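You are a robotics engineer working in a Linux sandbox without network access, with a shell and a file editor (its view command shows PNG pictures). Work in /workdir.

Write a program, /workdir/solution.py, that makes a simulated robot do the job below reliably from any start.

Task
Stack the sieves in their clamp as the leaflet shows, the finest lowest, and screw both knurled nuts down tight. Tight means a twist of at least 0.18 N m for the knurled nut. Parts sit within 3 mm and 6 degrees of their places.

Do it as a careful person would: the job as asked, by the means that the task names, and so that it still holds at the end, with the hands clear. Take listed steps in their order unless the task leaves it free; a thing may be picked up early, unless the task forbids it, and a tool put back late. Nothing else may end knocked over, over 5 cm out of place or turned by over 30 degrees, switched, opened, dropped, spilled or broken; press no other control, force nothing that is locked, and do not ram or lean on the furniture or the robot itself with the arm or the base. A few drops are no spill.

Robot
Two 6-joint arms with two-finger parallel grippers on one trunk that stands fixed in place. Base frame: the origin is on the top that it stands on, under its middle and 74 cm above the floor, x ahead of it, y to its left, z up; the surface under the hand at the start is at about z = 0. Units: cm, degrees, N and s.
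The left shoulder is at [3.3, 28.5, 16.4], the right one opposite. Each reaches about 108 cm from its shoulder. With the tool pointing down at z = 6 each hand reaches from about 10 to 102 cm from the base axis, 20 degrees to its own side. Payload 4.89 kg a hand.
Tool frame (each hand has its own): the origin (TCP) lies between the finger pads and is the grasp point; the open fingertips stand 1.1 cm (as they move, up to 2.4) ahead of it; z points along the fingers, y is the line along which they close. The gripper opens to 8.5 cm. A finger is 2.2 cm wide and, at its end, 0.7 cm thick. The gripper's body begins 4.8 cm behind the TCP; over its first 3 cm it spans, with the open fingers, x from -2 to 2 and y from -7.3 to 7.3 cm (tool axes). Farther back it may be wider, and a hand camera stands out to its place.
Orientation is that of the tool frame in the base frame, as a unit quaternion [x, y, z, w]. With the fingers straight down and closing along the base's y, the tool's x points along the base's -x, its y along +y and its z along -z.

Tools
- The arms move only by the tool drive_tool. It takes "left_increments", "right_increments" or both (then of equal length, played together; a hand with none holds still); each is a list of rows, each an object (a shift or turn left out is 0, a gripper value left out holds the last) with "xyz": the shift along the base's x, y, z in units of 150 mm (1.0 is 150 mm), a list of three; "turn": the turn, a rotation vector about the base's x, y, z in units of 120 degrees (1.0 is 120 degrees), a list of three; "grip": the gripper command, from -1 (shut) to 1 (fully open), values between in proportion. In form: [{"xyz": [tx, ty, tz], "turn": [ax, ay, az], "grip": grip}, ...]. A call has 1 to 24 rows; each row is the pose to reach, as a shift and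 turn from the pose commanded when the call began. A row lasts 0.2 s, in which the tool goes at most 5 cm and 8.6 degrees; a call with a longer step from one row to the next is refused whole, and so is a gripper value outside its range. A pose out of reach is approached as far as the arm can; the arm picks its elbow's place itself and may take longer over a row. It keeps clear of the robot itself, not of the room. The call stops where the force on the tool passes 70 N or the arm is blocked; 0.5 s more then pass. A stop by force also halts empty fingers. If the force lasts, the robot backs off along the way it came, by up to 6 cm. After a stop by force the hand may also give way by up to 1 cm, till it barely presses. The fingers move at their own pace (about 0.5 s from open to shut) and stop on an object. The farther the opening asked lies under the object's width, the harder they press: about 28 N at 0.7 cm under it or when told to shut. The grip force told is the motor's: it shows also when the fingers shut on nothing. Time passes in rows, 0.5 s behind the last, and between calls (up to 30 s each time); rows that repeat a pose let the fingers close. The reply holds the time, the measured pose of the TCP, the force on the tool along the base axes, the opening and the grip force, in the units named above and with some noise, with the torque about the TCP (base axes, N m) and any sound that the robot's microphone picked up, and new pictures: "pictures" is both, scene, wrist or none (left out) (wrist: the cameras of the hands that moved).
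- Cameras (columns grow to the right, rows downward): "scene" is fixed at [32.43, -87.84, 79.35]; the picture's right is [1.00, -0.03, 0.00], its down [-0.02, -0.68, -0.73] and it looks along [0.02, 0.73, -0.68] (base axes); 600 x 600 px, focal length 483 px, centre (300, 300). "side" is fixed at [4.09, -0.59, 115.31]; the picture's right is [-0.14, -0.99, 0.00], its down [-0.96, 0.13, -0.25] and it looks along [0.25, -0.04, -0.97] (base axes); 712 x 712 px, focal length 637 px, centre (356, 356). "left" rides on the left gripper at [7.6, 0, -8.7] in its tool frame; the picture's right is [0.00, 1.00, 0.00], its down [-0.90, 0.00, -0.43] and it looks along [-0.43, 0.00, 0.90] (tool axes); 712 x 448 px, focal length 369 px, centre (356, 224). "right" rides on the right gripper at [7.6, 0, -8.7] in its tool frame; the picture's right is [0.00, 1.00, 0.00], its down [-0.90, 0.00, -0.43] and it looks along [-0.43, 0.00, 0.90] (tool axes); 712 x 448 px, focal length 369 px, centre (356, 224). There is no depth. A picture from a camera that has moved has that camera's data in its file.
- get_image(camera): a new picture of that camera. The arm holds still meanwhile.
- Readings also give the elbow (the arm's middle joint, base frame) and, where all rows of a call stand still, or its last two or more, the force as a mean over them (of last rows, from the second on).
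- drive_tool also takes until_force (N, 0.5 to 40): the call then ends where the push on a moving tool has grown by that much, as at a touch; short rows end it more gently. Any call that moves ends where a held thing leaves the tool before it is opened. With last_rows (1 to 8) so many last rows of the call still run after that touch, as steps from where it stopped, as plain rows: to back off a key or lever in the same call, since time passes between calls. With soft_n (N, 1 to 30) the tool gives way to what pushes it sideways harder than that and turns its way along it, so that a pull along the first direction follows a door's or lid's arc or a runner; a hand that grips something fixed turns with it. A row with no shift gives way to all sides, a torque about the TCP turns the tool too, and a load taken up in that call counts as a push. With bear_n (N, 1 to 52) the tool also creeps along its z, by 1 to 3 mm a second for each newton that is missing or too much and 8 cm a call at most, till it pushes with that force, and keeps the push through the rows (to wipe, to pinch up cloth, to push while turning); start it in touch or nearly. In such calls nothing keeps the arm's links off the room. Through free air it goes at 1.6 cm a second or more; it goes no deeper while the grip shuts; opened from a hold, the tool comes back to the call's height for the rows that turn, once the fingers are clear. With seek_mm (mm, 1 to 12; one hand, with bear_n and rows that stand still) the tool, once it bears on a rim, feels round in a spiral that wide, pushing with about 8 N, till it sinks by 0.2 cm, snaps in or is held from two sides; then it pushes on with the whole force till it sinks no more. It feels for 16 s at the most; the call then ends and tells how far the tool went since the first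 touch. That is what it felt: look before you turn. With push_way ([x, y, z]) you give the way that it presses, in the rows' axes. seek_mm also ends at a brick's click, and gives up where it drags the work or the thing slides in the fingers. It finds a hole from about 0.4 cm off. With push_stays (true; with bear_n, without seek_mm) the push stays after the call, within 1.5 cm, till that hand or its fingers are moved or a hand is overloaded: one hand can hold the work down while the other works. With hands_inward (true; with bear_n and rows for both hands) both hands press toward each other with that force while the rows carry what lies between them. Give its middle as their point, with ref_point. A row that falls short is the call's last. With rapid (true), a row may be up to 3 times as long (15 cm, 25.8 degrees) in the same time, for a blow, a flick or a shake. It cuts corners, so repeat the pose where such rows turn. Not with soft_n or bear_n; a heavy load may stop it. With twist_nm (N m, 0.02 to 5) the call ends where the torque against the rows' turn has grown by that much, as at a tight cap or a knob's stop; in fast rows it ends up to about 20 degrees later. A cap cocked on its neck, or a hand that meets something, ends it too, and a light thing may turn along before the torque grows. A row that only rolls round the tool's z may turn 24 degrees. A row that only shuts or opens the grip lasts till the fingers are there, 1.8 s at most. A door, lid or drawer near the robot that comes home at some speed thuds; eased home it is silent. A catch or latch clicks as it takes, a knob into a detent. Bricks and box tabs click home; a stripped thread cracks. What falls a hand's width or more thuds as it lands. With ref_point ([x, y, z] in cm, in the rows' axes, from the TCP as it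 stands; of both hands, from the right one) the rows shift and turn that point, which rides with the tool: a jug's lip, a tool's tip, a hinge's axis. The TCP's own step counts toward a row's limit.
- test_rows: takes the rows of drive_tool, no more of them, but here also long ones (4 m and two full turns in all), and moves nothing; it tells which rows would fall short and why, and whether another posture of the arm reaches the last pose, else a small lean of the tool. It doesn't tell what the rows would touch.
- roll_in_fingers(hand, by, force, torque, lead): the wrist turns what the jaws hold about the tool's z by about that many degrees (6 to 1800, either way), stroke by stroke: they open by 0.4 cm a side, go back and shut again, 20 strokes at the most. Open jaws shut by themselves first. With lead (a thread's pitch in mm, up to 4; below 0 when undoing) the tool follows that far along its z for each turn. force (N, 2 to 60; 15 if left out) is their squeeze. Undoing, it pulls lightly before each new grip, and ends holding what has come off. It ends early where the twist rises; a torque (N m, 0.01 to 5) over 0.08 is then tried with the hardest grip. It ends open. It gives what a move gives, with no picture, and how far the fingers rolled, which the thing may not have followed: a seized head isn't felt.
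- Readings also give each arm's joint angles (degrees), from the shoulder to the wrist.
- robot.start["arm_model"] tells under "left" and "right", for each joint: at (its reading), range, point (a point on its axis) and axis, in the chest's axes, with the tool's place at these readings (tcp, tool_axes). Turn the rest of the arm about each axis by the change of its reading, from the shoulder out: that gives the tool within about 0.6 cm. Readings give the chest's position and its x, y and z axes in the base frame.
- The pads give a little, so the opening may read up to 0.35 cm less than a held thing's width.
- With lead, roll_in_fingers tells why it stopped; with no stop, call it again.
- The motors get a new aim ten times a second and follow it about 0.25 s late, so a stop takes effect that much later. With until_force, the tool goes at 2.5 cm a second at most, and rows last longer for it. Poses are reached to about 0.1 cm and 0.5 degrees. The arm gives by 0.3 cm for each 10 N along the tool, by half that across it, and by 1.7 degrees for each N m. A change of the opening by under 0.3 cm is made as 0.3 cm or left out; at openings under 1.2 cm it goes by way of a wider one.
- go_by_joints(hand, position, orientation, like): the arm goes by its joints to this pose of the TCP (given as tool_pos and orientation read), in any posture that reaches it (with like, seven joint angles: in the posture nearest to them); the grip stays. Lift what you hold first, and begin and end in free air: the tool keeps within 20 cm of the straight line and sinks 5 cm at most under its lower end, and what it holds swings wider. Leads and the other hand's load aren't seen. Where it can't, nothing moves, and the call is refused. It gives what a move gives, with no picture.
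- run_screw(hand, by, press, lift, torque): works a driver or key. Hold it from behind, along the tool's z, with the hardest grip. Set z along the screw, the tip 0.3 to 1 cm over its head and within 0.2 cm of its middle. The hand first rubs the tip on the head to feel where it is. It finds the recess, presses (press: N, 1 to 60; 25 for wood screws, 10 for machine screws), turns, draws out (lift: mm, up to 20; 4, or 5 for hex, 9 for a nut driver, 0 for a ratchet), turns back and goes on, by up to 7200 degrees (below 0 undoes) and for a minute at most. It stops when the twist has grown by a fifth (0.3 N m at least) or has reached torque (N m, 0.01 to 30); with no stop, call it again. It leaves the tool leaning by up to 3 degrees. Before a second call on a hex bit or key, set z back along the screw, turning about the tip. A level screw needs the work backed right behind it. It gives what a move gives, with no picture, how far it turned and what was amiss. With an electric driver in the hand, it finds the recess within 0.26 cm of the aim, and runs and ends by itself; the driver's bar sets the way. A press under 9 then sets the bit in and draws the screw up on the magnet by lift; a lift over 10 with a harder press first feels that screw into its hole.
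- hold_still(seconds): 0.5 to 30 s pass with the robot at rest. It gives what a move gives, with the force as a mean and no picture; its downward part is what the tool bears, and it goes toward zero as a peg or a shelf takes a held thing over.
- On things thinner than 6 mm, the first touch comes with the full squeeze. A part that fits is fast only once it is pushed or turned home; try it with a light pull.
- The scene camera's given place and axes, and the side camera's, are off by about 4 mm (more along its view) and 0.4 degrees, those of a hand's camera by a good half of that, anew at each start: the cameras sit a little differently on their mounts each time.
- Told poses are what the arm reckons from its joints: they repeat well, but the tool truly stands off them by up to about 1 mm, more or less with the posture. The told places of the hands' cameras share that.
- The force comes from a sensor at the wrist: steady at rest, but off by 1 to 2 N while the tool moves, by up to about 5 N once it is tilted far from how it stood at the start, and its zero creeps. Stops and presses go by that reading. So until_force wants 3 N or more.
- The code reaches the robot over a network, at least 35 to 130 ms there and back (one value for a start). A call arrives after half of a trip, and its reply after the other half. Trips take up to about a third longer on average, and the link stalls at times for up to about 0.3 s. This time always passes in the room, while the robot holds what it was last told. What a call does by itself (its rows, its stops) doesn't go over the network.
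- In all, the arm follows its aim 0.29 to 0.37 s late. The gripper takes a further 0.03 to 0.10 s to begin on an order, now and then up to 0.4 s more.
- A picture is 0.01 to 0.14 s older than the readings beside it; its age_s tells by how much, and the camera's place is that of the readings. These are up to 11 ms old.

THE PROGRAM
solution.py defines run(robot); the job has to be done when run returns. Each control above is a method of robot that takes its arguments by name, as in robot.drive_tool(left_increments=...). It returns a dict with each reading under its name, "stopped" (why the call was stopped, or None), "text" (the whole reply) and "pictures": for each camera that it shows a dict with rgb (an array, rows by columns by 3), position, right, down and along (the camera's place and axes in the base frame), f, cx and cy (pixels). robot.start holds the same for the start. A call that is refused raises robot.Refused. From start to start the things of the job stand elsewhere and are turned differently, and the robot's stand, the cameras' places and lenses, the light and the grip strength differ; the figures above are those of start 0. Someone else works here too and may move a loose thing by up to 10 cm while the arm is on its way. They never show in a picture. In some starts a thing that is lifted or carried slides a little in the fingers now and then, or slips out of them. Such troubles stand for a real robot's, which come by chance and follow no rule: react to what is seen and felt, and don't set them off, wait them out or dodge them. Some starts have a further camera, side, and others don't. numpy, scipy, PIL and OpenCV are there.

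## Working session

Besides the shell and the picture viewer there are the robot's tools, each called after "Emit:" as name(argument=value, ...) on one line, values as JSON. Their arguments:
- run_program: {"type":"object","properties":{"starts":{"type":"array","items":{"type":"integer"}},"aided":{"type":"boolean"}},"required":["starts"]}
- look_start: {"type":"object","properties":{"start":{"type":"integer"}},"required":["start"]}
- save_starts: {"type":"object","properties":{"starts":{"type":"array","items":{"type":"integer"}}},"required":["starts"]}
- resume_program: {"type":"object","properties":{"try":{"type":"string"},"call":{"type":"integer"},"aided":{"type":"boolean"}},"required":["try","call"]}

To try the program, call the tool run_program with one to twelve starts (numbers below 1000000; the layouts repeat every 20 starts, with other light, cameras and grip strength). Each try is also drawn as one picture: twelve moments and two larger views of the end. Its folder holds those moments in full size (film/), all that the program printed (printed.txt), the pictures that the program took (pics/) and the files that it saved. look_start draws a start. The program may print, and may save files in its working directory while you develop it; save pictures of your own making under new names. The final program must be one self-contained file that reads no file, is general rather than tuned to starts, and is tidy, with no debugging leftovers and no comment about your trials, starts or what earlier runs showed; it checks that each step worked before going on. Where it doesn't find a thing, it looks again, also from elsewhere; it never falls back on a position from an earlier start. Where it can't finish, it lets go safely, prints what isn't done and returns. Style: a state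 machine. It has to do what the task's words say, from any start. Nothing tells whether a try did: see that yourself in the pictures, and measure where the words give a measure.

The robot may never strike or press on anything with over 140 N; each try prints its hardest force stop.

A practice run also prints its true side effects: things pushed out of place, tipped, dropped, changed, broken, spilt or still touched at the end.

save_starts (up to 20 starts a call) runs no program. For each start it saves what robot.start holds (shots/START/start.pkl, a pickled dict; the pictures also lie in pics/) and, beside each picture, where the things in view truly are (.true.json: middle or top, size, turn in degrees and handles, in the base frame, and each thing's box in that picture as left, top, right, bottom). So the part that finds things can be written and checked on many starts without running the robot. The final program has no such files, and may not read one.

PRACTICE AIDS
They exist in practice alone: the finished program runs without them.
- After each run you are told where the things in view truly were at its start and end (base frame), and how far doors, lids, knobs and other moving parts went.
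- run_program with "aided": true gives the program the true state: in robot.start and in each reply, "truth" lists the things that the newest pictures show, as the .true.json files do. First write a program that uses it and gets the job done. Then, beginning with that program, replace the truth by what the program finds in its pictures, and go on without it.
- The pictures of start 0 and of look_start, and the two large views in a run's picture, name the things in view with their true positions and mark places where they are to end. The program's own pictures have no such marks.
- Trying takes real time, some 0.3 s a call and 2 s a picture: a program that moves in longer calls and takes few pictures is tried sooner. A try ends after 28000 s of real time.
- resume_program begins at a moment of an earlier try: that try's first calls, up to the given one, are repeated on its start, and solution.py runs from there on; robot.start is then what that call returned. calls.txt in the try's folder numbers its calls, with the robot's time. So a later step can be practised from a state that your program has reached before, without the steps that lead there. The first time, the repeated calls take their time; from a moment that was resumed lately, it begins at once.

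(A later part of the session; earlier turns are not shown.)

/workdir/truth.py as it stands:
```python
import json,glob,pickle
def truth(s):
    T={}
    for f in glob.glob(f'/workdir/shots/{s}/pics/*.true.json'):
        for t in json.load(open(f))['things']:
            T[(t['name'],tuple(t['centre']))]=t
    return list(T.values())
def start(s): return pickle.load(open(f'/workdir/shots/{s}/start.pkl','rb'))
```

View /workdir/pics/m_side0.png

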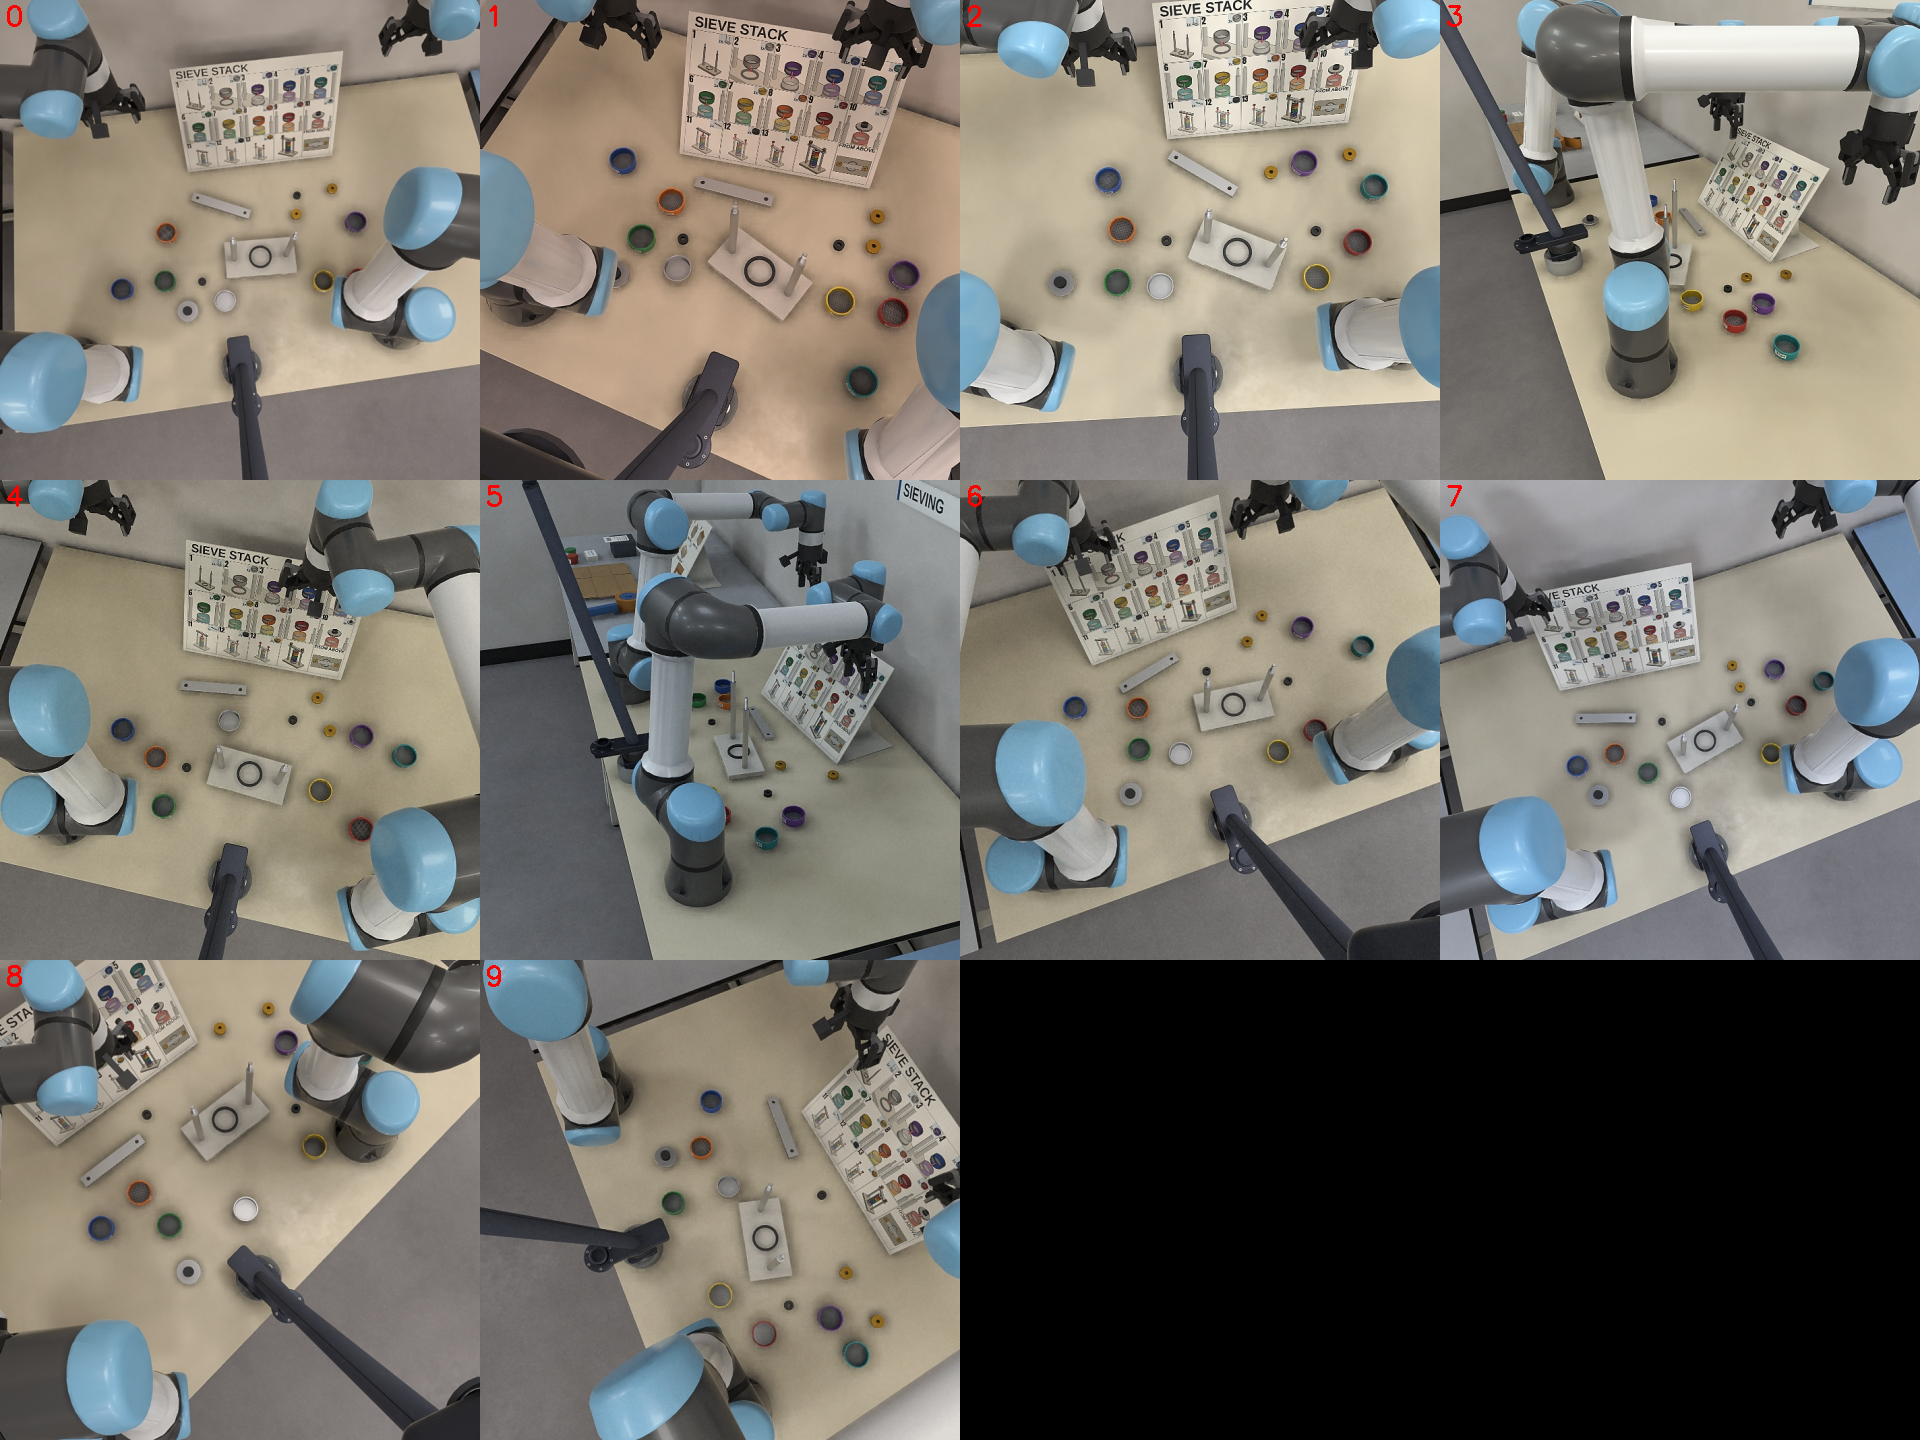

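View /workdir/pics/m_side1.png

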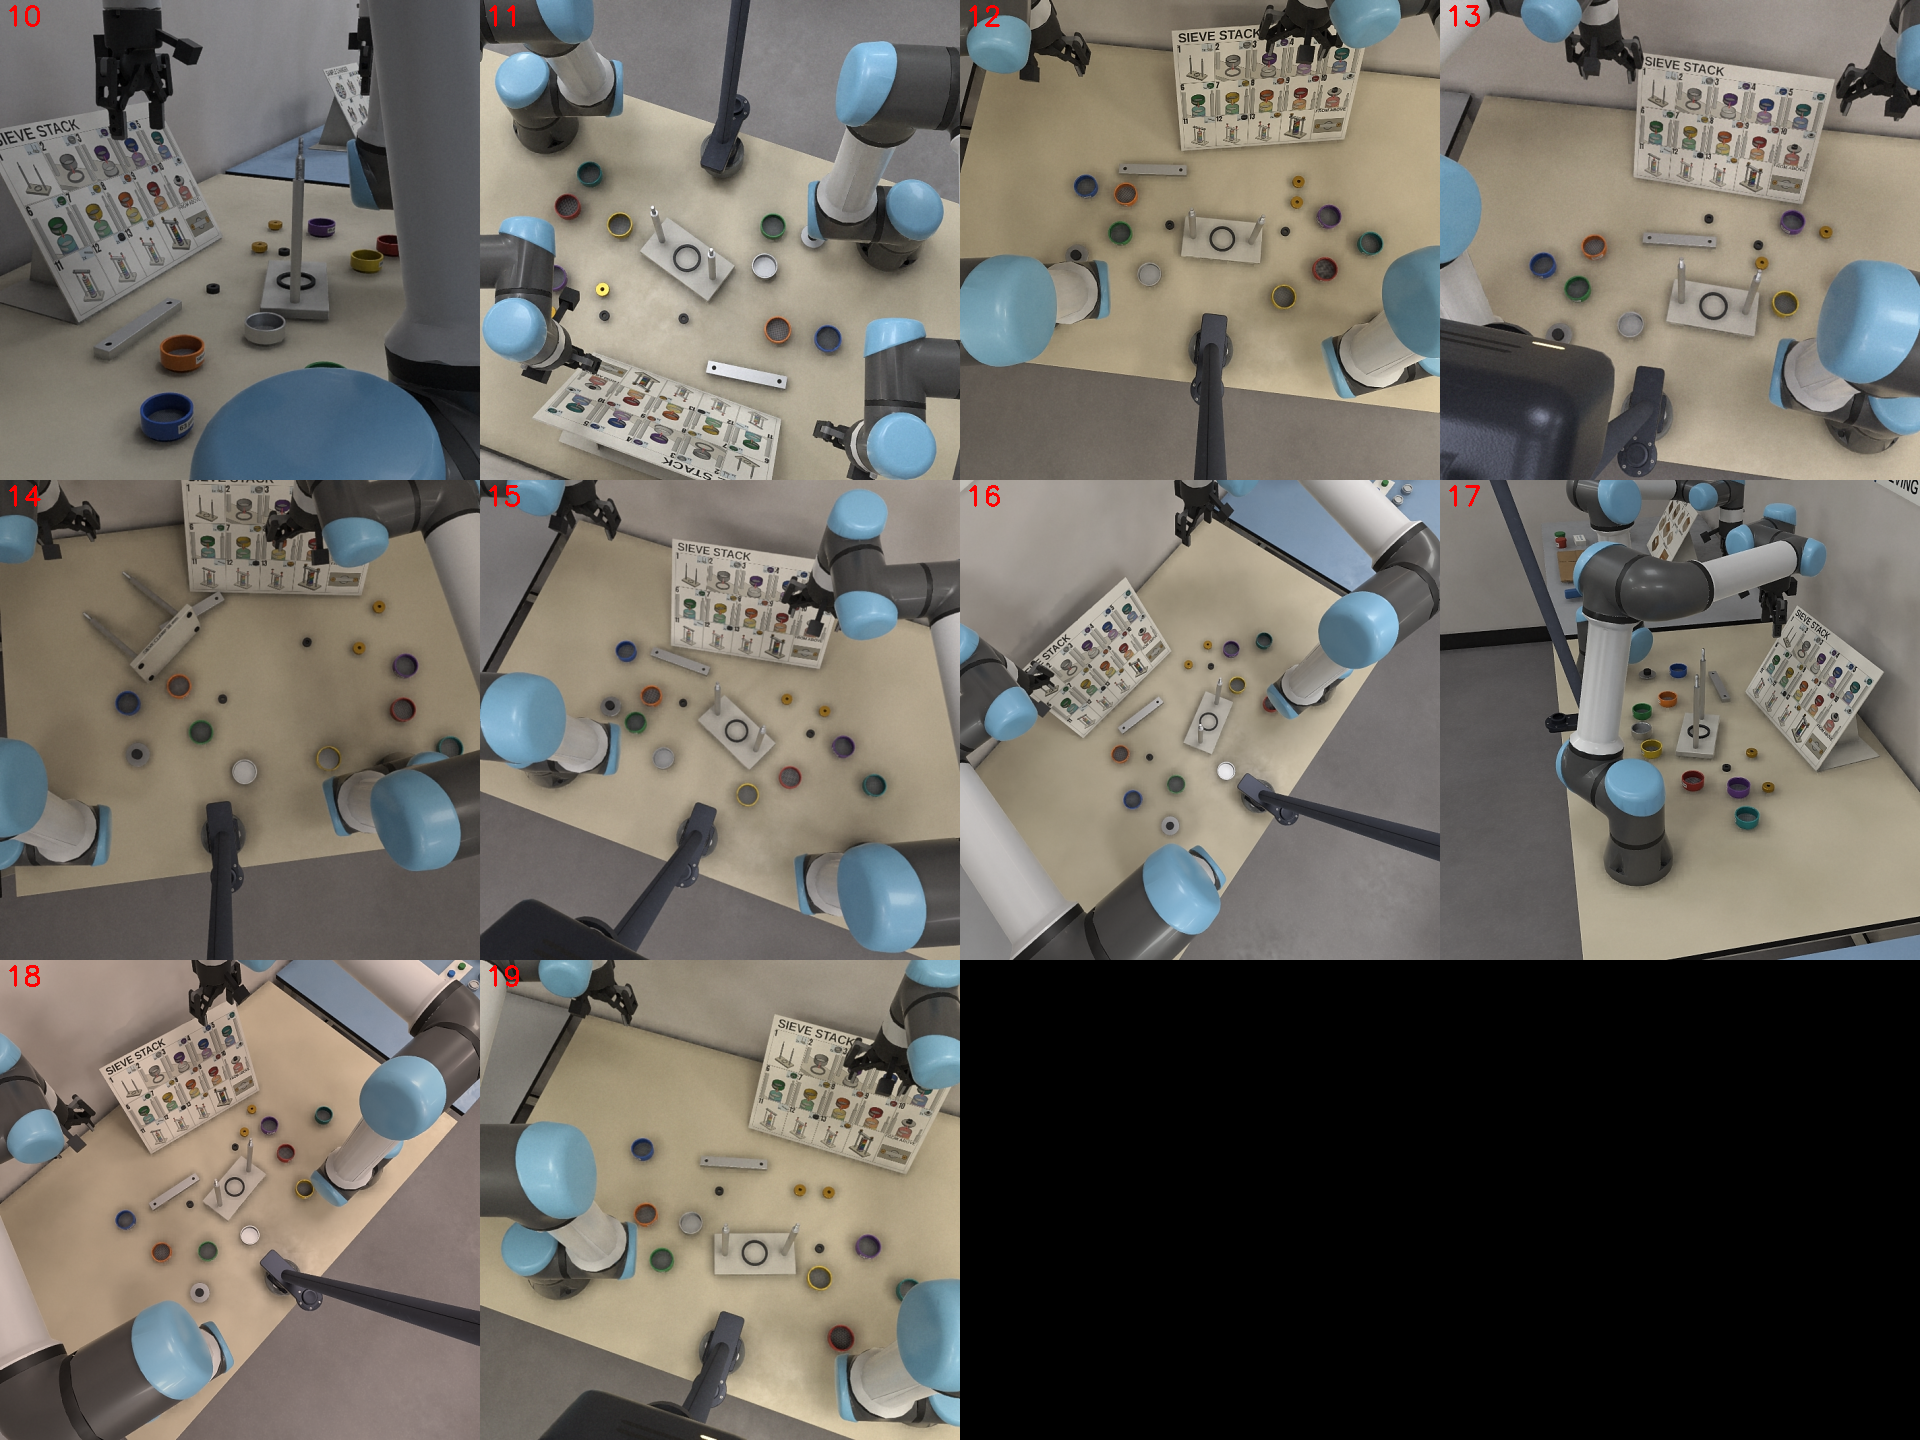

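```bash
cd /workdir; python3 -c "
from truth import *
import numpy as np, cv2
from PIL import Image
im=start(13)['pictures']['side']['rgb'][60:320,270:600]
Image.fromarray(cv2.resize(im,None,fx=4.5,fy=4.5,interpolation=cv2.INTER_CUBIC)).save('pics/leaf.png')
"
```

```text
(no output)
```

View /workdir/pics/leaf.png

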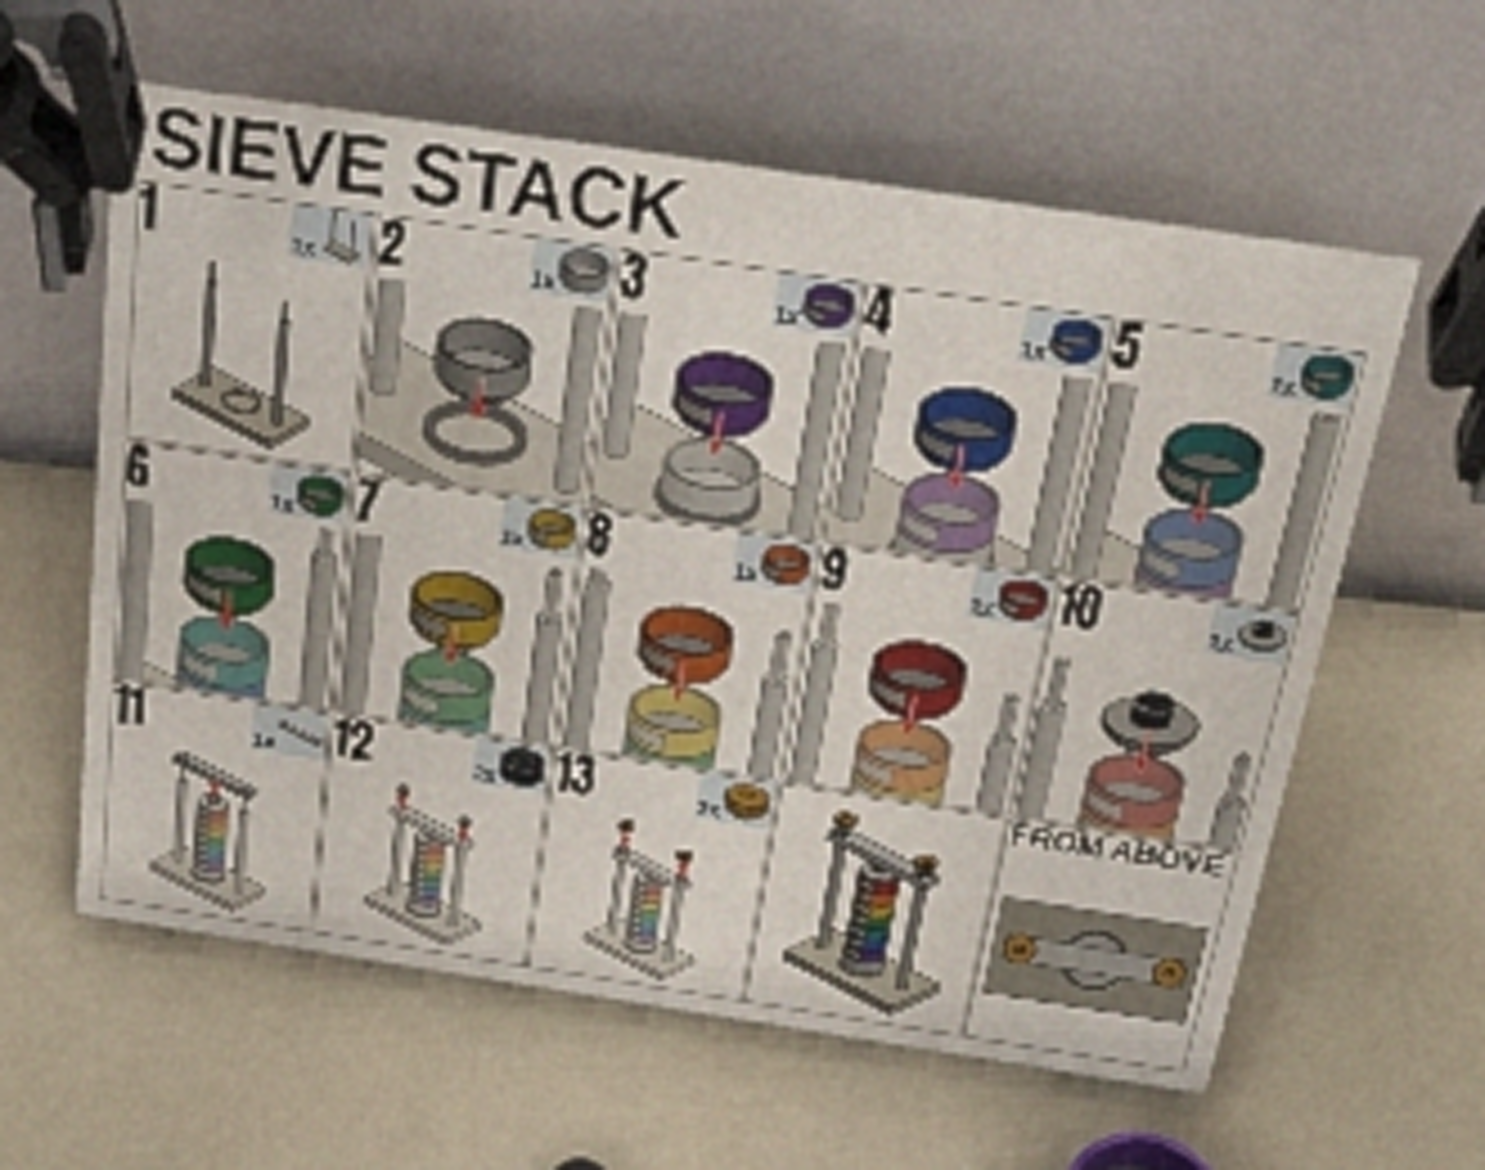

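Emit:
save_starts(starts=[34,54,74,94,114,20,21,28,30,22,23,24,25,26,27,29,31,32,33,35])

```text
shots/34: start.pkl, pics/000_scene.true.json, pics/000_right.true.json, pics/000_left.true.json, pics/000_side.true.json
shots/54: start.pkl, pics/000_scene.true.json, pics/000_right.true.json, pics/000_left.true.json, pics/000_side.true.json
shots/74: start.pkl, pics/000_scene.true.json, pics/000_right.true.json, pics/000_left.true.json, pics/000_side.true.json
shots/94: start.pkl, pics/000_scene.true.json, pics/000_right.true.json, pics/000_left.true.json, pics/000_side.true.json
shots/114: start.pkl, pics/000_scene.true.json, pics/000_right.true.json, pics/000_left.true.json, pics/000_side.true.json
shots/20: start.pkl, pics/000_scene.true.json, pics/000_right.true.json, pics/000_left.true.json, pics/000_side.true.json
shots/21: start.pkl, pics/000_scene.true.json, pics/000_right.true.json, pics/000_left.true.json, pics/000_side.true.json
shots/28: start.pkl, pics/000_scene.true.json, pics/000_right.true.json, pics/000_left.true.json, pics/000_side.true.json
shots/30: start.pkl, pics/000_scene.true.json, pics/000_right.true.json, pics/000_left.true.json, pics/000_side.true.json
shots/22: start.pkl, pics/000_scene.true.json, pics/000_right.true.json, pics/000_left.true.json, pics/000_side.true.json
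shots/23: start.pkl, pics/000_scene.true.json, pics/000_right.true.json, pics/000_left.true.json, pics/000_side.true.json
shots/24: start.pkl, pics/000_scene.true.json, pics/000_right.true.json, pics/000_left.true.json, pics/000_side.true.json
shots/25: start.pkl, pics/000_scene.true.json, pics/000_right.true.json, pics/000_left.true.json, pics/000_side.true.json
shots/26: start.pkl, pics/000_scene.true.json, pics/000_right.true.json, pics/000_left.true.json, pics/000_side.true.json
shots/27: start.pkl, pics/000_scene.true.json, pics/000_right.true.json, pics/000_left.true.json, pics/000_side.true.json
shots/29: start.pkl, pics/000_scene.true.json, pics/000_right.true.json, pics/000_left.true.json, pics/000_side.true.json
shots/31: start.pkl, pics/000_scene.true.json, pics/000_right.true.json, pics/000_left.true.json, pics/000_side.true.json
shots/32: start.pkl, pics/000_scene.true.json, pics/000_right.true.json, pics/000_left.true.json, pics/000_side.true.json
shots/33: start.pkl, pics/000_scene.true.json, pics/000_right.true.json, pics/000_left.true.json, pics/000_side.true.json
shots/35: start.pkl, pics/000_scene.true.json, pics/000_right.true.json, pics/000_left.true.json, pics/000_side.true.json
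```

```bash
cd /workdir; python3 -c "
from truth import *
for s in [14,34,54,74,94,114,0,20,1,21,8,28,10,30,2,22,3,23]:
    d=start(s)
    print('---',s,list(d['pictures']),d['left_tool_pos'],d['right_tool_pos'], d['left_joint angles'], d['right_joint angles'])
    for t in truth(s):
        if t['name'] in ('sieve clamp','clamp bar','teal sieve','leaflet'): print('   ',t['name'],t['centre'],t['size'],t['yaw'],t['tilt'])
"
```

```text
--- 14 ['scene', 'right', 'left', 'side'] [61.18, 22.17, 27.73] [51.54, -22.16, 33.89] [6.5, 11.3, 0.0, 87.7, 99.0, 90.0, 6.5] [7.9, -1.8, 0.0, 93.0, 91.2, 90.0, 7.9]
    sieve clamp [52.7, 14.6, 2.8] [19.0, 10.0, 23.8] 131.0 102
    teal sieve [12.8, -54.3, 1.3] [5.6, 5.6, 2.6] -103.0 0
    clamp bar [53.1, 1.3, 0.7] [17.0, 2.6, 1.4] -65.0 0
    leaflet [65.3, -21.0, 13.3] [42.0, 19.3, 26.5] -99.0 0
--- 34 ['scene', 'right', 'left', 'side'] [55.72, 31.28, 30.63] [52.11, -20.69, 36.68] [-3.1, 0.1, 0.0, 95.8, 95.9, 90.0, -3.2] [9.5, -0.2, 0.0, 87.4, 87.2, 90.0, 9.6]
    sieve clamp [52.7, 14.6, 2.8] [19.0, 10.0, 23.8] 131.0 102
    teal sieve [12.8, -54.3, 1.3] [5.6, 5.6, 2.6] -103.0 0
    clamp bar [53.1, 1.3, 0.7] [17.0, 2.6, 1.4] -65.0 0
    leaflet [65.3, -21.0, 13.3] [42.0, 19.3, 26.5] -99.0 0
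--- 54 ['scene', 'right', 'left', 'side'] [57.8, 30.18, 28.81] [52.47, -19.8, 34.43] [-1.8, 3.5, 0.0, 95.0, 98.5, 90.0, -1.8] [10.5, 0.8, 0.0, 89.6, 90.4, 90.0, 10.5]
    sieve clamp [52.7, 14.6, 2.8] [19.0, 10.0, 23.8] 131.0 102
    teal sieve [12.8, -54.3, 1.3] [5.6, 5.6, 2.6] -103.0 0
    clamp bar [53.1, 1.3, 0.7] [17.0, 2.6, 1.4] -65.0 0
    leaflet [65.3, -21.0, 13.3] [42.0, 19.3, 26.5] -99.0 0
--- 74 ['scene', 'right', 'left', 'side'] [62.97, 25.15, 28.47] [53.82, -16.11, 35.9] [3.4, 12.2, 0.0, 85.5, 97.8, 90.1, 3.3] [14.2, 4.8, 0.0, 83.3, 88.0, 90.0, 14.2]
    sieve clamp [52.7, 14.6, 2.8] [19.0, 10.0, 23.8] 131.0 102
    teal sieve [12.8, -54.3, 1.3] [5.6, 5.6, 2.6] -103.0 0
    clamp bar [53.1, 1.3, 0.7] [17.0, 2.6, 1.4] -65.0 0
    leaflet [65.3, -21.0, 13.3] [42.0, 19.3, 26.5] -99.0 0
--- 94 ['scene', 'right', 'left', 'side'] [51.62, 21.99, 27.8] [61.14, -24.12, 27.6] [8.0, -0.9, 0.0, 101.0, 100.1, 90.0, 8.0] [4.6, 10.5, 0.0, 88.8, 99.2, 90.0, 4.6]
    sieve clamp [52.7, 14.6, 2.8] [19.0, 10.0, 23.8] 131.0 102
    teal sieve [12.8, -54.3, 1.3] [5.6, 5.6, 2.6] -103.0 0
    clamp bar [53.1, 1.3, 0.7] [17.0, 2.6, 1.4] -65.0 0
    leaflet [65.3, -21.0, 13.3] [42.0, 19.3, 26.5] -99.0 0
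--- 114 ['scene', 'right', 'left', 'side'] [55.36, 29.03, 30.41] [52.23, -20.5, 35.11] [-0.5, 0.4, 0.0, 95.9, 96.3, 90.0, -0.5] [9.8, 0.0, 0.0, 89.4, 89.5, 90.1, 9.8]
    sieve clamp [52.7, 14.6, 2.8] [19.0, 10.0, 23.8] 131.0 102
    teal sieve [12.8, -54.3, 1.3] [5.6, 5.6, 2.6] -103.0 0
    clamp bar [53.1, 1.3, 0.7] [17.0, 2.6, 1.4] -65.0 0
    leaflet [65.3, -21.0, 13.3] [42.0, 19.3, 26.5] -99.0 0
--- 0 ['scene', 'right', 'left', 'side'] [52.78, 19.11, 36.6] [65.06, -47.02, 31.15] [11.1, 1.6, 0.0, 85.6, 87.2, 90.0, 11.2] [-17.9, 11.7, 0.0, 82.2, 93.9, 90.0, -17.8]
    sieve clamp [27.6, -8.9, 11.9] [19.0, 10.0, 23.8] -93.0 0
    teal sieve [18.3, -46.0, 1.3] [5.6, 5.6, 2.6] -78.0 0
    clamp bar [43.8, -0.3, 0.7] [17.0, 2.6, 1.4] -116.0 0
    leaflet [64.8, -13.4, 13.3] [42.0, 19.3, 26.5] -91.0 0
--- 20 ['scene', 'right', 'left', 'side'] [53.39, 17.17, 32.0] [51.62, -34.75, 35.25] [13.1, 3.6, 0.0, 90.2, 93.8, 90.0, 13.1] [-7.8, -6.7, 0.0, 95.5, 88.8, 90.0, -7.8]
    sieve clamp [27.6, -8.9, 11.9] [19.0, 10.0, 23.8] -93.0 0
    teal sieve [18.3, -46.0, 1.3] [5.6, 5.6, 2.6] -78.0 0
    clamp bar [43.8, -0.3, 0.7] [17.0, 2.6, 1.4] -116.0 0
    leaflet [64.8, -13.4, 13.3] [42.0, 19.3, 26.5] -91.0 0
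--- 1 ['scene', 'right', 'left', 'side'] [49.08, 37.15, 26.22] [55.85, -5.32, 33.46] [-11.6, -9.7, 0.0, 111.3, 101.5, 90.0, -11.6] [23.8, 15.3, 0.0, 74.3, 89.6, 89.8, 23.9]
    sieve clamp [26.7, 0.6, 11.9] [19.0, 10.0, 23.8] -107.0 0
    teal sieve [14.1, -24.4, 1.3] [5.6, 5.6, 2.6] -125.0 0
    clamp bar [41.7, 12.1, 0.7] [17.0, 2.6, 1.4] -84.0 0
    leaflet [59.4, 7.9, 13.3] [42.0, 19.3, 26.5] -79.0 0
--- 21 ['scene', 'right', 'left', 'side'] [48.32, 28.6, 32.75] [55.53, -8.1, 30.28] [0.0, -9.3, 0.0, 101.4, 92.1, 89.9, 0.0] [21.5, 12.8, 0.0, 82.1, 95.0, 90.0, 21.4]
    sieve clamp [26.7, 0.6, 11.9] [19.0, 10.0, 23.8] -107.0 0
    teal sieve [14.1, -24.4, 1.3] [5.6, 5.6, 2.6] -125.0 0
    clamp bar [41.7, 12.1, 0.7] [17.0, 2.6, 1.4] -84.0 0
    leaflet [59.4, 7.9, 13.3] [42.0, 19.3, 26.5] -79.0 0
--- 8 ['scene', 'right', 'left', 'side'] [46.94, -7.2, 26.26] [31.41, -78.65, 33.56] [38.2, 19.0, 0.0, 80.0, 99.0, 90.0, 38.1] [-72.7, -9.0, 0.0, 99.9, 90.9, 90.0, -72.7]
    sieve clamp [31.0, -20.5, 11.9] [19.0, 10.0, 23.8] -96.0 0
    teal sieve [19.5, -54.9, 1.3] [5.6, 5.6, 2.6] -123.0 0
    clamp bar [42.9, 4.6, 0.7] [17.0, 2.6, 1.4] -97.0 0
    leaflet [61.9, -10.4, 13.3] [42.0, 19.3, 26.5] -97.0 0
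--- 28 ['scene', 'right', 'left', 'side'] [38.77, -3.16, 33.51] [28.53, -76.28, 29.63] [40.1, 6.7, 0.0, 84.7, 91.4, 89.9, 40.3] [-75.7, -13.9, 0.0, 109.5, 95.6, 90.0, -75.7]
    sieve clamp [31.0, -20.5, 11.9] [19.0, 10.0, 23.8] -96.0 0
    teal sieve [19.5, -54.9, 1.3] [5.6, 5.6, 2.6] -123.0 0
    clamp bar [42.9, 4.6, 0.7] [17.0, 2.6, 1.4] -97.0 0
    leaflet [61.9, -10.4, 13.3] [42.0, 19.3, 26.5] -97.0 0
--- 10 ['scene', 'right', 'left', 'side'] [47.18, -5.52, 27.51] [31.76, -75.01, 26.88] [36.8, 17.2, 0.0, 80.6, 97.8, 90.0, 36.8] [-70.7, -12.1, 0.0, 112.2, 100.2, 90.0, -70.7]
    sieve clamp [28.6, -19.5, 11.9] [19.0, 10.0, 23.8] -71.0 0
    teal sieve [14.9, -54.3, 1.3] [5.6, 5.6, 2.6] -102.0 0
    clamp bar [44.0, 1.4, 0.7] [17.0, 2.6, 1.4] -93.0 0
    leaflet [61.5, -17.6, 13.3] [42.0, 19.3, 26.5] -93.0 0
--- 30 ['scene', 'right', 'left', 'side'] [38.86, -0.07, 36.74] [16.84, -78.02, 28.57] [37.5, 3.4, 0.0, 83.5, 86.9, 90.0, 37.5] [-94.2, -19.0, 0.0, 114.6, 95.5, 89.9, -94.2]
    sieve clamp [28.6, -19.5, 11.9] [19.0, 10.0, 23.8] -71.0 0
    teal sieve [14.9, -54.3, 1.3] [5.6, 5.6, 2.6] -102.0 0
    clamp bar [44.0, 1.4, 0.7] [17.0, 2.6, 1.4] -93.0 0
    leaflet [61.5, -17.6, 13.3] [42.0, 19.3, 26.5] -93.0 0
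--- 2 ['scene', 'right', 'left', 'side'] [54.06, 15.05, 26.55] [53.09, -27.12, 29.65] [15.2, 6.8, 0.0, 94.8, 101.6, 90.0, 15.2] [2.0, -1.9, 0.0, 99.3, 97.7, 90.3, 1.7]
    sieve clamp [24.6, -9.7, 11.9] [19.0, 10.0, 23.8] -115.0 0
    teal sieve [37.8, -41.1, 1.3] [5.6, 5.6, 2.6] -88.0 0
    clamp bar [43.3, -3.3, 0.7] [17.0, 2.6, 1.4] -125.0 0
    leaflet [62.8, -16.3, 13.3] [42.0, 19.3, 26.5] -87.0 0
--- 22 ['scene', 'right', 'left', 'side'] [54.6, 13.03, 34.65] [60.83, -44.84, 34.01] [17.1, 7.7, 0.0, 81.8, 89.5, 90.0, 17.1] [-17.1, 5.4, 0.0, 85.4, 90.9, 90.0, -17.0]
    sieve clamp [24.6, -9.7, 11.9] [19.0, 10.0, 23.8] -115.0 0
    teal sieve [37.8, -41.1, 1.3] [5.6, 5.6, 2.6] -88.0 0
    clamp bar [43.3, -3.3, 0.7] [17.0, 2.6, 1.4] -125.0 0
    leaflet [62.8, -16.3, 13.3] [42.0, 19.3, 26.5] -87.0 0
--- 3 ['scene', 'right', 'left', 'side'] [55.77, 6.18, 28.75] [51.01, -49.64, 34.55] [23.1, 14.9, 0.0, 81.8, 96.6, 90.0, 23.2] [-26.7, -7.5, 0.0, 97.2, 89.7, 90.0, -26.7]
    sieve clamp [26.5, -14.5, 11.9] [19.0, 10.0, 23.8] -126.0 0
    teal sieve [35.2, -52.8, 1.3] [5.6, 5.6, 2.6] -68.0 0
    clamp bar [43.2, 3.6, 0.7] [17.0, 2.6, 1.4] -96.0 0
    leaflet [61.9, -5.5, 13.3] [42.0, 19.3, 26.5] -90.0 0
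--- 23 ['scene', 'right', 'left', 'side'] [64.06, 9.22, 28.01] [52.47, -38.65, 26.75] [17.8, 22.5, 0.0, 72.6, 95.1, 90.0, 17.8] [-12.5, -5.1, 0.0, 106.6, 101.5, 90.1, -12.5]
    sieve clamp [26.5, -14.5, 11.9] [19.0, 10.0, 23.8] -126.0 0
    teal sieve [35.2, -52.8, 1.3] [5.6, 5.6, 2.6] -69.0 0
    clamp bar [43.2, 3.6, 0.7] [17.0, 2.6, 1.4] -96.0 0
    leaflet [61.9, -5.5, 13.3] [42.0, 19.3, 26.5] -90.0 0
```

Emit:
look_start(start=14)

```text
time_s: 0.0
left_tool_pos: [61.18, 22.17, 27.73]
left_orientation: [0.0, 1.0, 0.0, 0.0]
left_wrist_force: [0.0, 0.0, 0.0]
left_moment: [0.0, 0.0, 0.0]
left_grip_width: 8.51
left_grip_force: 0.1
left_joint angles: [6.5, 11.3, 0.0, 87.7, 99.0, 90.0, 6.5]
left_elbow: [14.2, 40.38, 58.1]
right_tool_pos: [51.54, -22.16, 33.89]
right_orientation: [0.0, 1.0, 0.0, 0.0]
right_wrist_force: [0.0, 0.0, 0.0]
right_moment: [0.0, 0.0, 0.0]
right_grip_width: 8.51
right_grip_force: 0.1
right_joint angles: [7.9, -1.8, 0.0, 93.0, 91.2, 90.0, 7.9]
right_elbow: [4.51, -41.51, 58.9]
chest position: [-0.0, -0.0, 16.4]
chest axes: [[1.0, -0.0004, 0.0], [0.0004, 1.0, 0.0], [0.0, 0.0, 1.0]]
pictures: runs/003_start14/pics/000_scene.png, runs/003_start14/pics/000_right.png, runs/003_start14/pics/000_left.png, runs/003_start14/pics/000_side.png
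```

View /workdir/runs/003_start14/pics/000_side.png

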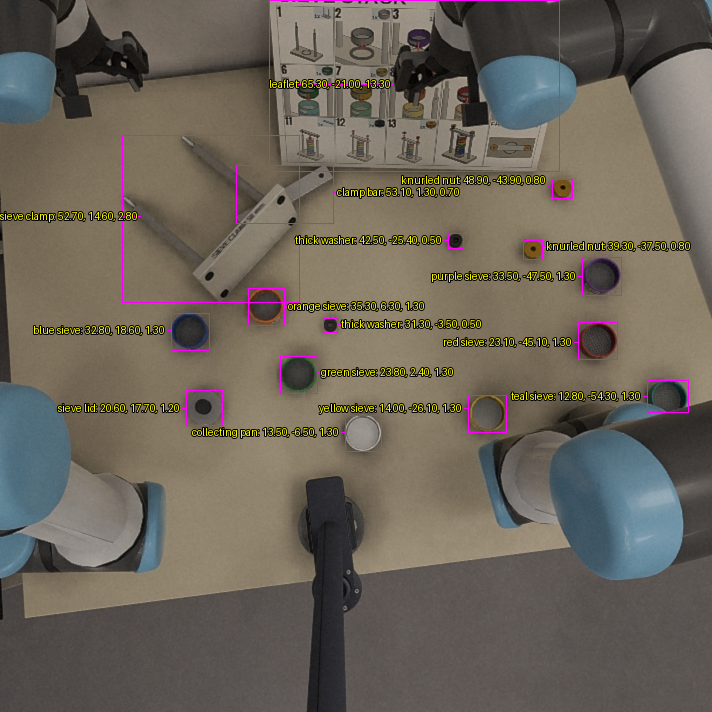

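View /workdir/runs/003_start14/pics/000_left.png

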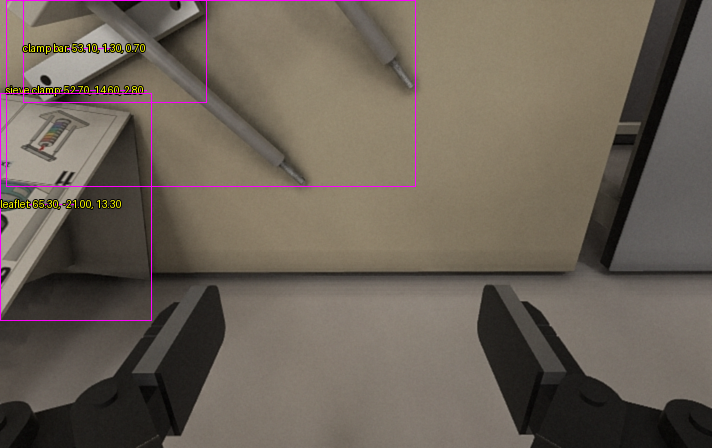

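```bash
mkdir -p /workdir/dev && cd /workdir && cat > dev/base.py <<'E'
import numpy as np, pickle, time
from scipy.spatial.transform import Rotation as Rot
def Rz(a): return Rot.from_euler('z',a,degrees=True).as_matrix()
def Ry(a): return Rot.from_euler('y',a,degrees=True).as_matrix()
def Rx(a): return Rot.from_euler('x',a,degrees=True).as_matrix()
DOWN=np.diag([-1.,1,-1])
def ori(yaw=0,tilt=0): return Rz(yaw)@Ry(-tilt)@DOWN   # tilt>0: fingers lean toward heading
class Bot:
    def __init__(s,robot):
        s.r=robot; s.last=robot.start; s.n=0
    def pose(s,h):
        return np.array(s.last[h+'_tool_pos']),Rot.from_quat(s.last[h+'_orientation']).as_matrix()
    def call(s,name,**k):
        t=time.time(); r=getattr(s.r,name)(**k)
        if 'left_tool_pos' in r: s.last=r
        if r.get('stopped'): print('STOPPED',name,r['stopped'])
        return r
    def move(s,h,p=None,R=None,grip=None,step=4.5,hold=0,**k):
        p0,R0=s.pose(h); p=p0 if p is None else np.array(p,float); R=R0 if R is None else R
        rv=Rot.from_matrix(R@R0.T).as_rotvec(degrees=True); d=p-p0
        n=int(max(1,np.ceil(np.linalg.norm(d)/step),np.ceil(np.linalg.norm(rv)/8)))
        if n+hold>24:
            s.move(h,p0+d/2,Rot.from_rotvec(rv/2,degrees=True).as_matrix()@R0,grip,step)
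            return s.move(h,p,R,grip,step,hold,**k)
        rows=[]
        for i in list(range(1,n+1))+[n]*hold:
            row={'xyz':list(map(float,d*i/n/15)),'turn':list(map(float,rv*i/n/120))}
            if grip is not None: row['grip']=float(np.clip(grip/4.25-1,-1,1))
            rows.append(row)
        return s.call('drive_tool',**{h+'_increments':rows},**k)
    def snap(s,cam,name):
        r=s.r.get_image(camera=cam); pic=r['pictures'][cam]
        pickle.dump({'pic':pic,'last':{k:v for k,v in s.last.items() if k!='pictures'},'truth':r.get('truth')},open(name+'.pkl','wb'))
        return r
    def show(s,h,tag=''):
        l=s.last; print(tag,'t',l['time_s'],l[h+'_tool_pos'],l[h+'_orientation'],'F',l[h+'_wrist_force'],'M',l[h+'_moment'],'w',l[h+'_grip_width'],l[h+'_grip_force'],'q',l[h+'_joint angles'])
def find(truth,name,i=0):
    T=truth['things'] if isinstance(truth,dict) else truth
    return [t for t in T if t['name']==name][i]
E
cat > dev/e1.py <<'E'
def run(robot):
    b=Bot(robot); print(robot.start.keys()); print(str(robot.start.get('truth'))[:500])
    h='left'
    r=b.move(h,[40,19,36],ori(0)); print(r.keys()); print(r['text'])
    r=b.snap(h,'a0'); print(r.keys(), r['text'])
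    for i,(p,y,t) in enumerate([([37.8,15.5,6],0,0),([37.8,15.5,12],0,0),([33,15.5,5],0,45),([24.6,17.1,12],0,0),([24.6,17.1,6],0,0),([16,12.1,6],-45,0),([17.1,4,8],-45,0),([20,12,10],-45,0),([23.3,7.5,4],-45,0),([35,12,12],-45,0),([43.8,-0.3,5],-116+90-90+90-26*0-64,0)]):
        if i==10: y=-116
        b.move(h,p,ori(y,t)); b.show(h,i); b.snap(h,f'b{i}')
    b.move(h,[40,0,32],ori(-90))
    b.move(h,[27.6,-8.9,32],ori(-45)); b.show(h); b.snap(h,'c0')
    b.move(h,[28,-1.9,27],ori(0)); b.show(h); b.snap(h,'c1')
    b.move(h,[22,-1.9,28],ori(-20,30)); b.show(h); b.snap(h,'c2')
    b.snap('scene','s0');b.snap('side','s1')
E
cat dev/base.py dev/e1.py > solution.py
```

```text
(no output)
```

Emit:
run_program(starts=[0], aided=true)

```text
start 0: the program ran to its end; ended at 28 s after 33 calls; force stops 0; side effects: none; picture: runs/004_start0/film.png
truly, at the start (base frame, cm): sieve clamp middle [27.6, -8.9, 11.9], turned -93.0 degrees; collecting pan middle [17.1, 2.0, 1.3], turned -95.0 degrees; purple sieve middle [33.7, -36.5, 1.3], turned -120.0 degrees; blue sieve middle [24.0, 28.6, 1.3], turned -85.0 degrees; teal sieve middle [18.3, -46.0, 1.3], turned -78.0 degrees; green sieve middle [24.6, 17.1, 1.3], turned -99.0 degrees; yellow sieve middle [18.8, -24.6, 1.3], turned -112.0 degrees; orange sieve middle [37.8, 15.5, 1.3], turned -101.0 degrees; red sieve middle [18.0, -33.9, 1.3], turned -55.0 degrees; sieve lid middle [16.0, 12.1, 1.2], turned -116.0 degrees; clamp bar middle [43.8, -0.3, 0.7], turned -116.0 degrees; thick washer middle [23.3, 7.5, 0.5], turned -118.0 degrees; thick washer middle [44.1, -22.0, 0.5], turned -81.0 degrees; knurled nut middle [38.4, -20.8, 0.8], turned 178.0 degrees; knurled nut middle [44.5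, -32.1, 0.8], turned 159.0 degrees; leaflet middle [64.8, -13.4, 13.3], turned -91.0 degrees
truly, at the end (base frame, cm): sieve clamp middle [27.6, -8.9, 11.9], turned -93.0 degrees; collecting pan middle [17.1, 2.0, 1.3], turned -95.0 degrees; purple sieve middle [33.7, -36.5, 1.3], turned -120.0 degrees; teal sieve middle [18.3, -46.0, 1.3], turned -78.0 degrees; green sieve middle [24.6, 17.1, 1.3], turned -99.0 degrees; yellow sieve middle [18.8, -24.6, 1.3], turned -112.0 degrees; orange sieve middle [37.8, 15.5, 1.3], turned -101.0 degrees; red sieve middle [18.0, -33.9, 1.3], turned -55.0 degrees; sieve lid middle [16.0, 12.1, 1.2], turned -116.0 degrees; clamp bar middle [43.8, -0.3, 0.7], turned -116.0 degrees; thick washer middle [23.3, 7.5, 0.5], turned -118.0 degrees; thick washer middle [44.1, -22.0, 0.5], turned -81.0 degrees; knurled nut middle [38.4, -20.8, 0.8], turned 178.0 degrees; knurled nut middle [44.5, -32.1, 0.8], turned 159.0 degrees; leaflet middle [64.8, -13.4, 13.3], turned -91.0 degrees
ngles: [-18.0, 11.7, 0.0, 82.2, 93.9, 89.9, -17.8]
right_elbow: [14.41, -44.0, 57.99]
left joints allow a turn about the tool's z of: [190.0, -160.0]
chest position: [0.01, -0.02, 16.39]
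chest axes: [[1.0, 0.0001, 0.0], [-0.0001, 1.0, 0.0], [0.0, 0.0, 1.0]]
dict_keys(['stopped', 'text', 'taken', 'truth', 'pictures']) taken
0 t 3.5 [37.81, 15.53, 6.05] [0.0, 1.0, 0.001, -0.001] F [0.0, -0.1, 0.0] M [0.03, -0.02, 0.01] w 8.52 0.0 q [20.9, 3.1, 0.0, 133.6, 136.6, 90.0, 20.9]
1 t 4.8 [37.75, 15.53, 11.96] [0.0, 1.0, -0.001, 0.001] F [0.0, 0.0, -0.2] M [0.01, 0.0, 0.01] w 8.52 0.0 q [20.9, -3.9, 0.0, 129.2, 125.4, 90.0, 20.9]
2 t 6.9 [33.07, 15.48, 5.04] [0.0, 0.925, 0.0, 0.381] F [0.2, 0.1, -0.8] M [0.01, -0.07, -0.03] w 8.52 0.0 q [41.1, 23.4, 0.0, 156.5, 216.7, 117.6, 31.7]
3 t 8.9 [24.55, 17.1, 11.97] [-0.001, 1.0, 0.0, 0.002] F [0.7, 0.2, 0.1] M [-0.03, 0.1, -0.01] w 8.52 0.0 q [27.7, -22.1, 0.0, 142.1, 120.2, 90.0, 27.8]
4 t 10.1 [24.62, 17.06, 6.03] [-0.001, 1.0, 0.001, 0.0] F [0.6, 0.1, 0.2] M [-0.01, 0.09, 0.01] w 8.52 0.0 q [27.8, -13.3, 0.0, 147.9, 134.5, 90.1, 27.9]
5 t 12.2 [16.02, 12.12, 5.95] [0.385, 0.923, -0.001, -0.002] F [0.2, 0.2, 0.2] M [-0.01, 0.04, 0.01] w 8.52 0.0 q [46.1, -12.4, 0.0, 147.4, 134.8, 89.8, 0.8]
6 t 13.3 [17.1, 3.98, 7.97] [0.382, 0.924, 0.0, -0.003] F [-0.2, -0.2, -0.4] M [0.03, -0.04, -0.03] w 8.52 0.0 q [53.9, -1.9, 0.0, 134.7, 132.5, 89.9, 9.0]
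7 t 14.5 [19.95, 12.01, 9.96] [0.382, 0.924, -0.003, 0.002] F [0.2, 0.0, 0.2] M [0.03, 0.01, -0.01] w 8.52 0.1 q [41.0, -15.7, 0.0, 142.0, 126.6, 89.8, -3.8]
8 t 15.7 [23.3, 7.53, 4.06] [0.382, 0.924, 0.006, -0.001] F [0.2, -0.4, 0.3] M [0.04, 0.0, 0.02] w 8.52 0.1 q [43.4, 2.4, 0.0, 138.8, 140.9, 90.6, -1.5]
9 t 17.2 [35.07, 11.99, 11.99] [0.383, 0.924, -0.004, 0.001] F [-0.1, 0.1, -0.2] M [0.01, -0.01, 0.0] w 8.52 0.1 q [27.0, -3.4, 0.0, 128.8, 125.5, 89.6, -18.0]
10 t 19.9 [43.8, -0.34, 5.02] [0.849, 0.529, 0.002, 0.002] F [0.2, 0.7, 0.0] M [-0.1, 0.04, 0.03] w 8.52 0.1 q [34.6, 22.4, 0.0, 110.3, 133.0, 90.1, -81.5]
 t 24.0 [27.61, -8.92, 32.01] [0.382, 0.924, 0.002, -0.001] F [0.2, 0.4, 0.0] M [-0.04, 0.03, 0.02] w 8.52 0.0 q [53.0, 6.3, 0.0, 87.2, 93.2, 90.1, 8.1]
 t 26.0 [28.02, -1.91, 26.97] [0.001, 1.0, -0.002, -0.001] F [0.3, -0.2, 0.7] M [0.04, 0.03, 0.02] w 8.52 0.1 q [47.4, -1.6, 0.0, 103.0, 101.4, 89.8, 47.3]
 t 27.7 [22.06, -1.87, 28.08] [0.168, 0.951, -0.044, 0.256] F [0.5, 0.0, -0.8] M [0.01, 0.01, -0.02] w 8.52 0.1 q [63.8, -11.6, 0.0, 120.7, 131.8, 110.4, 39.7]
```

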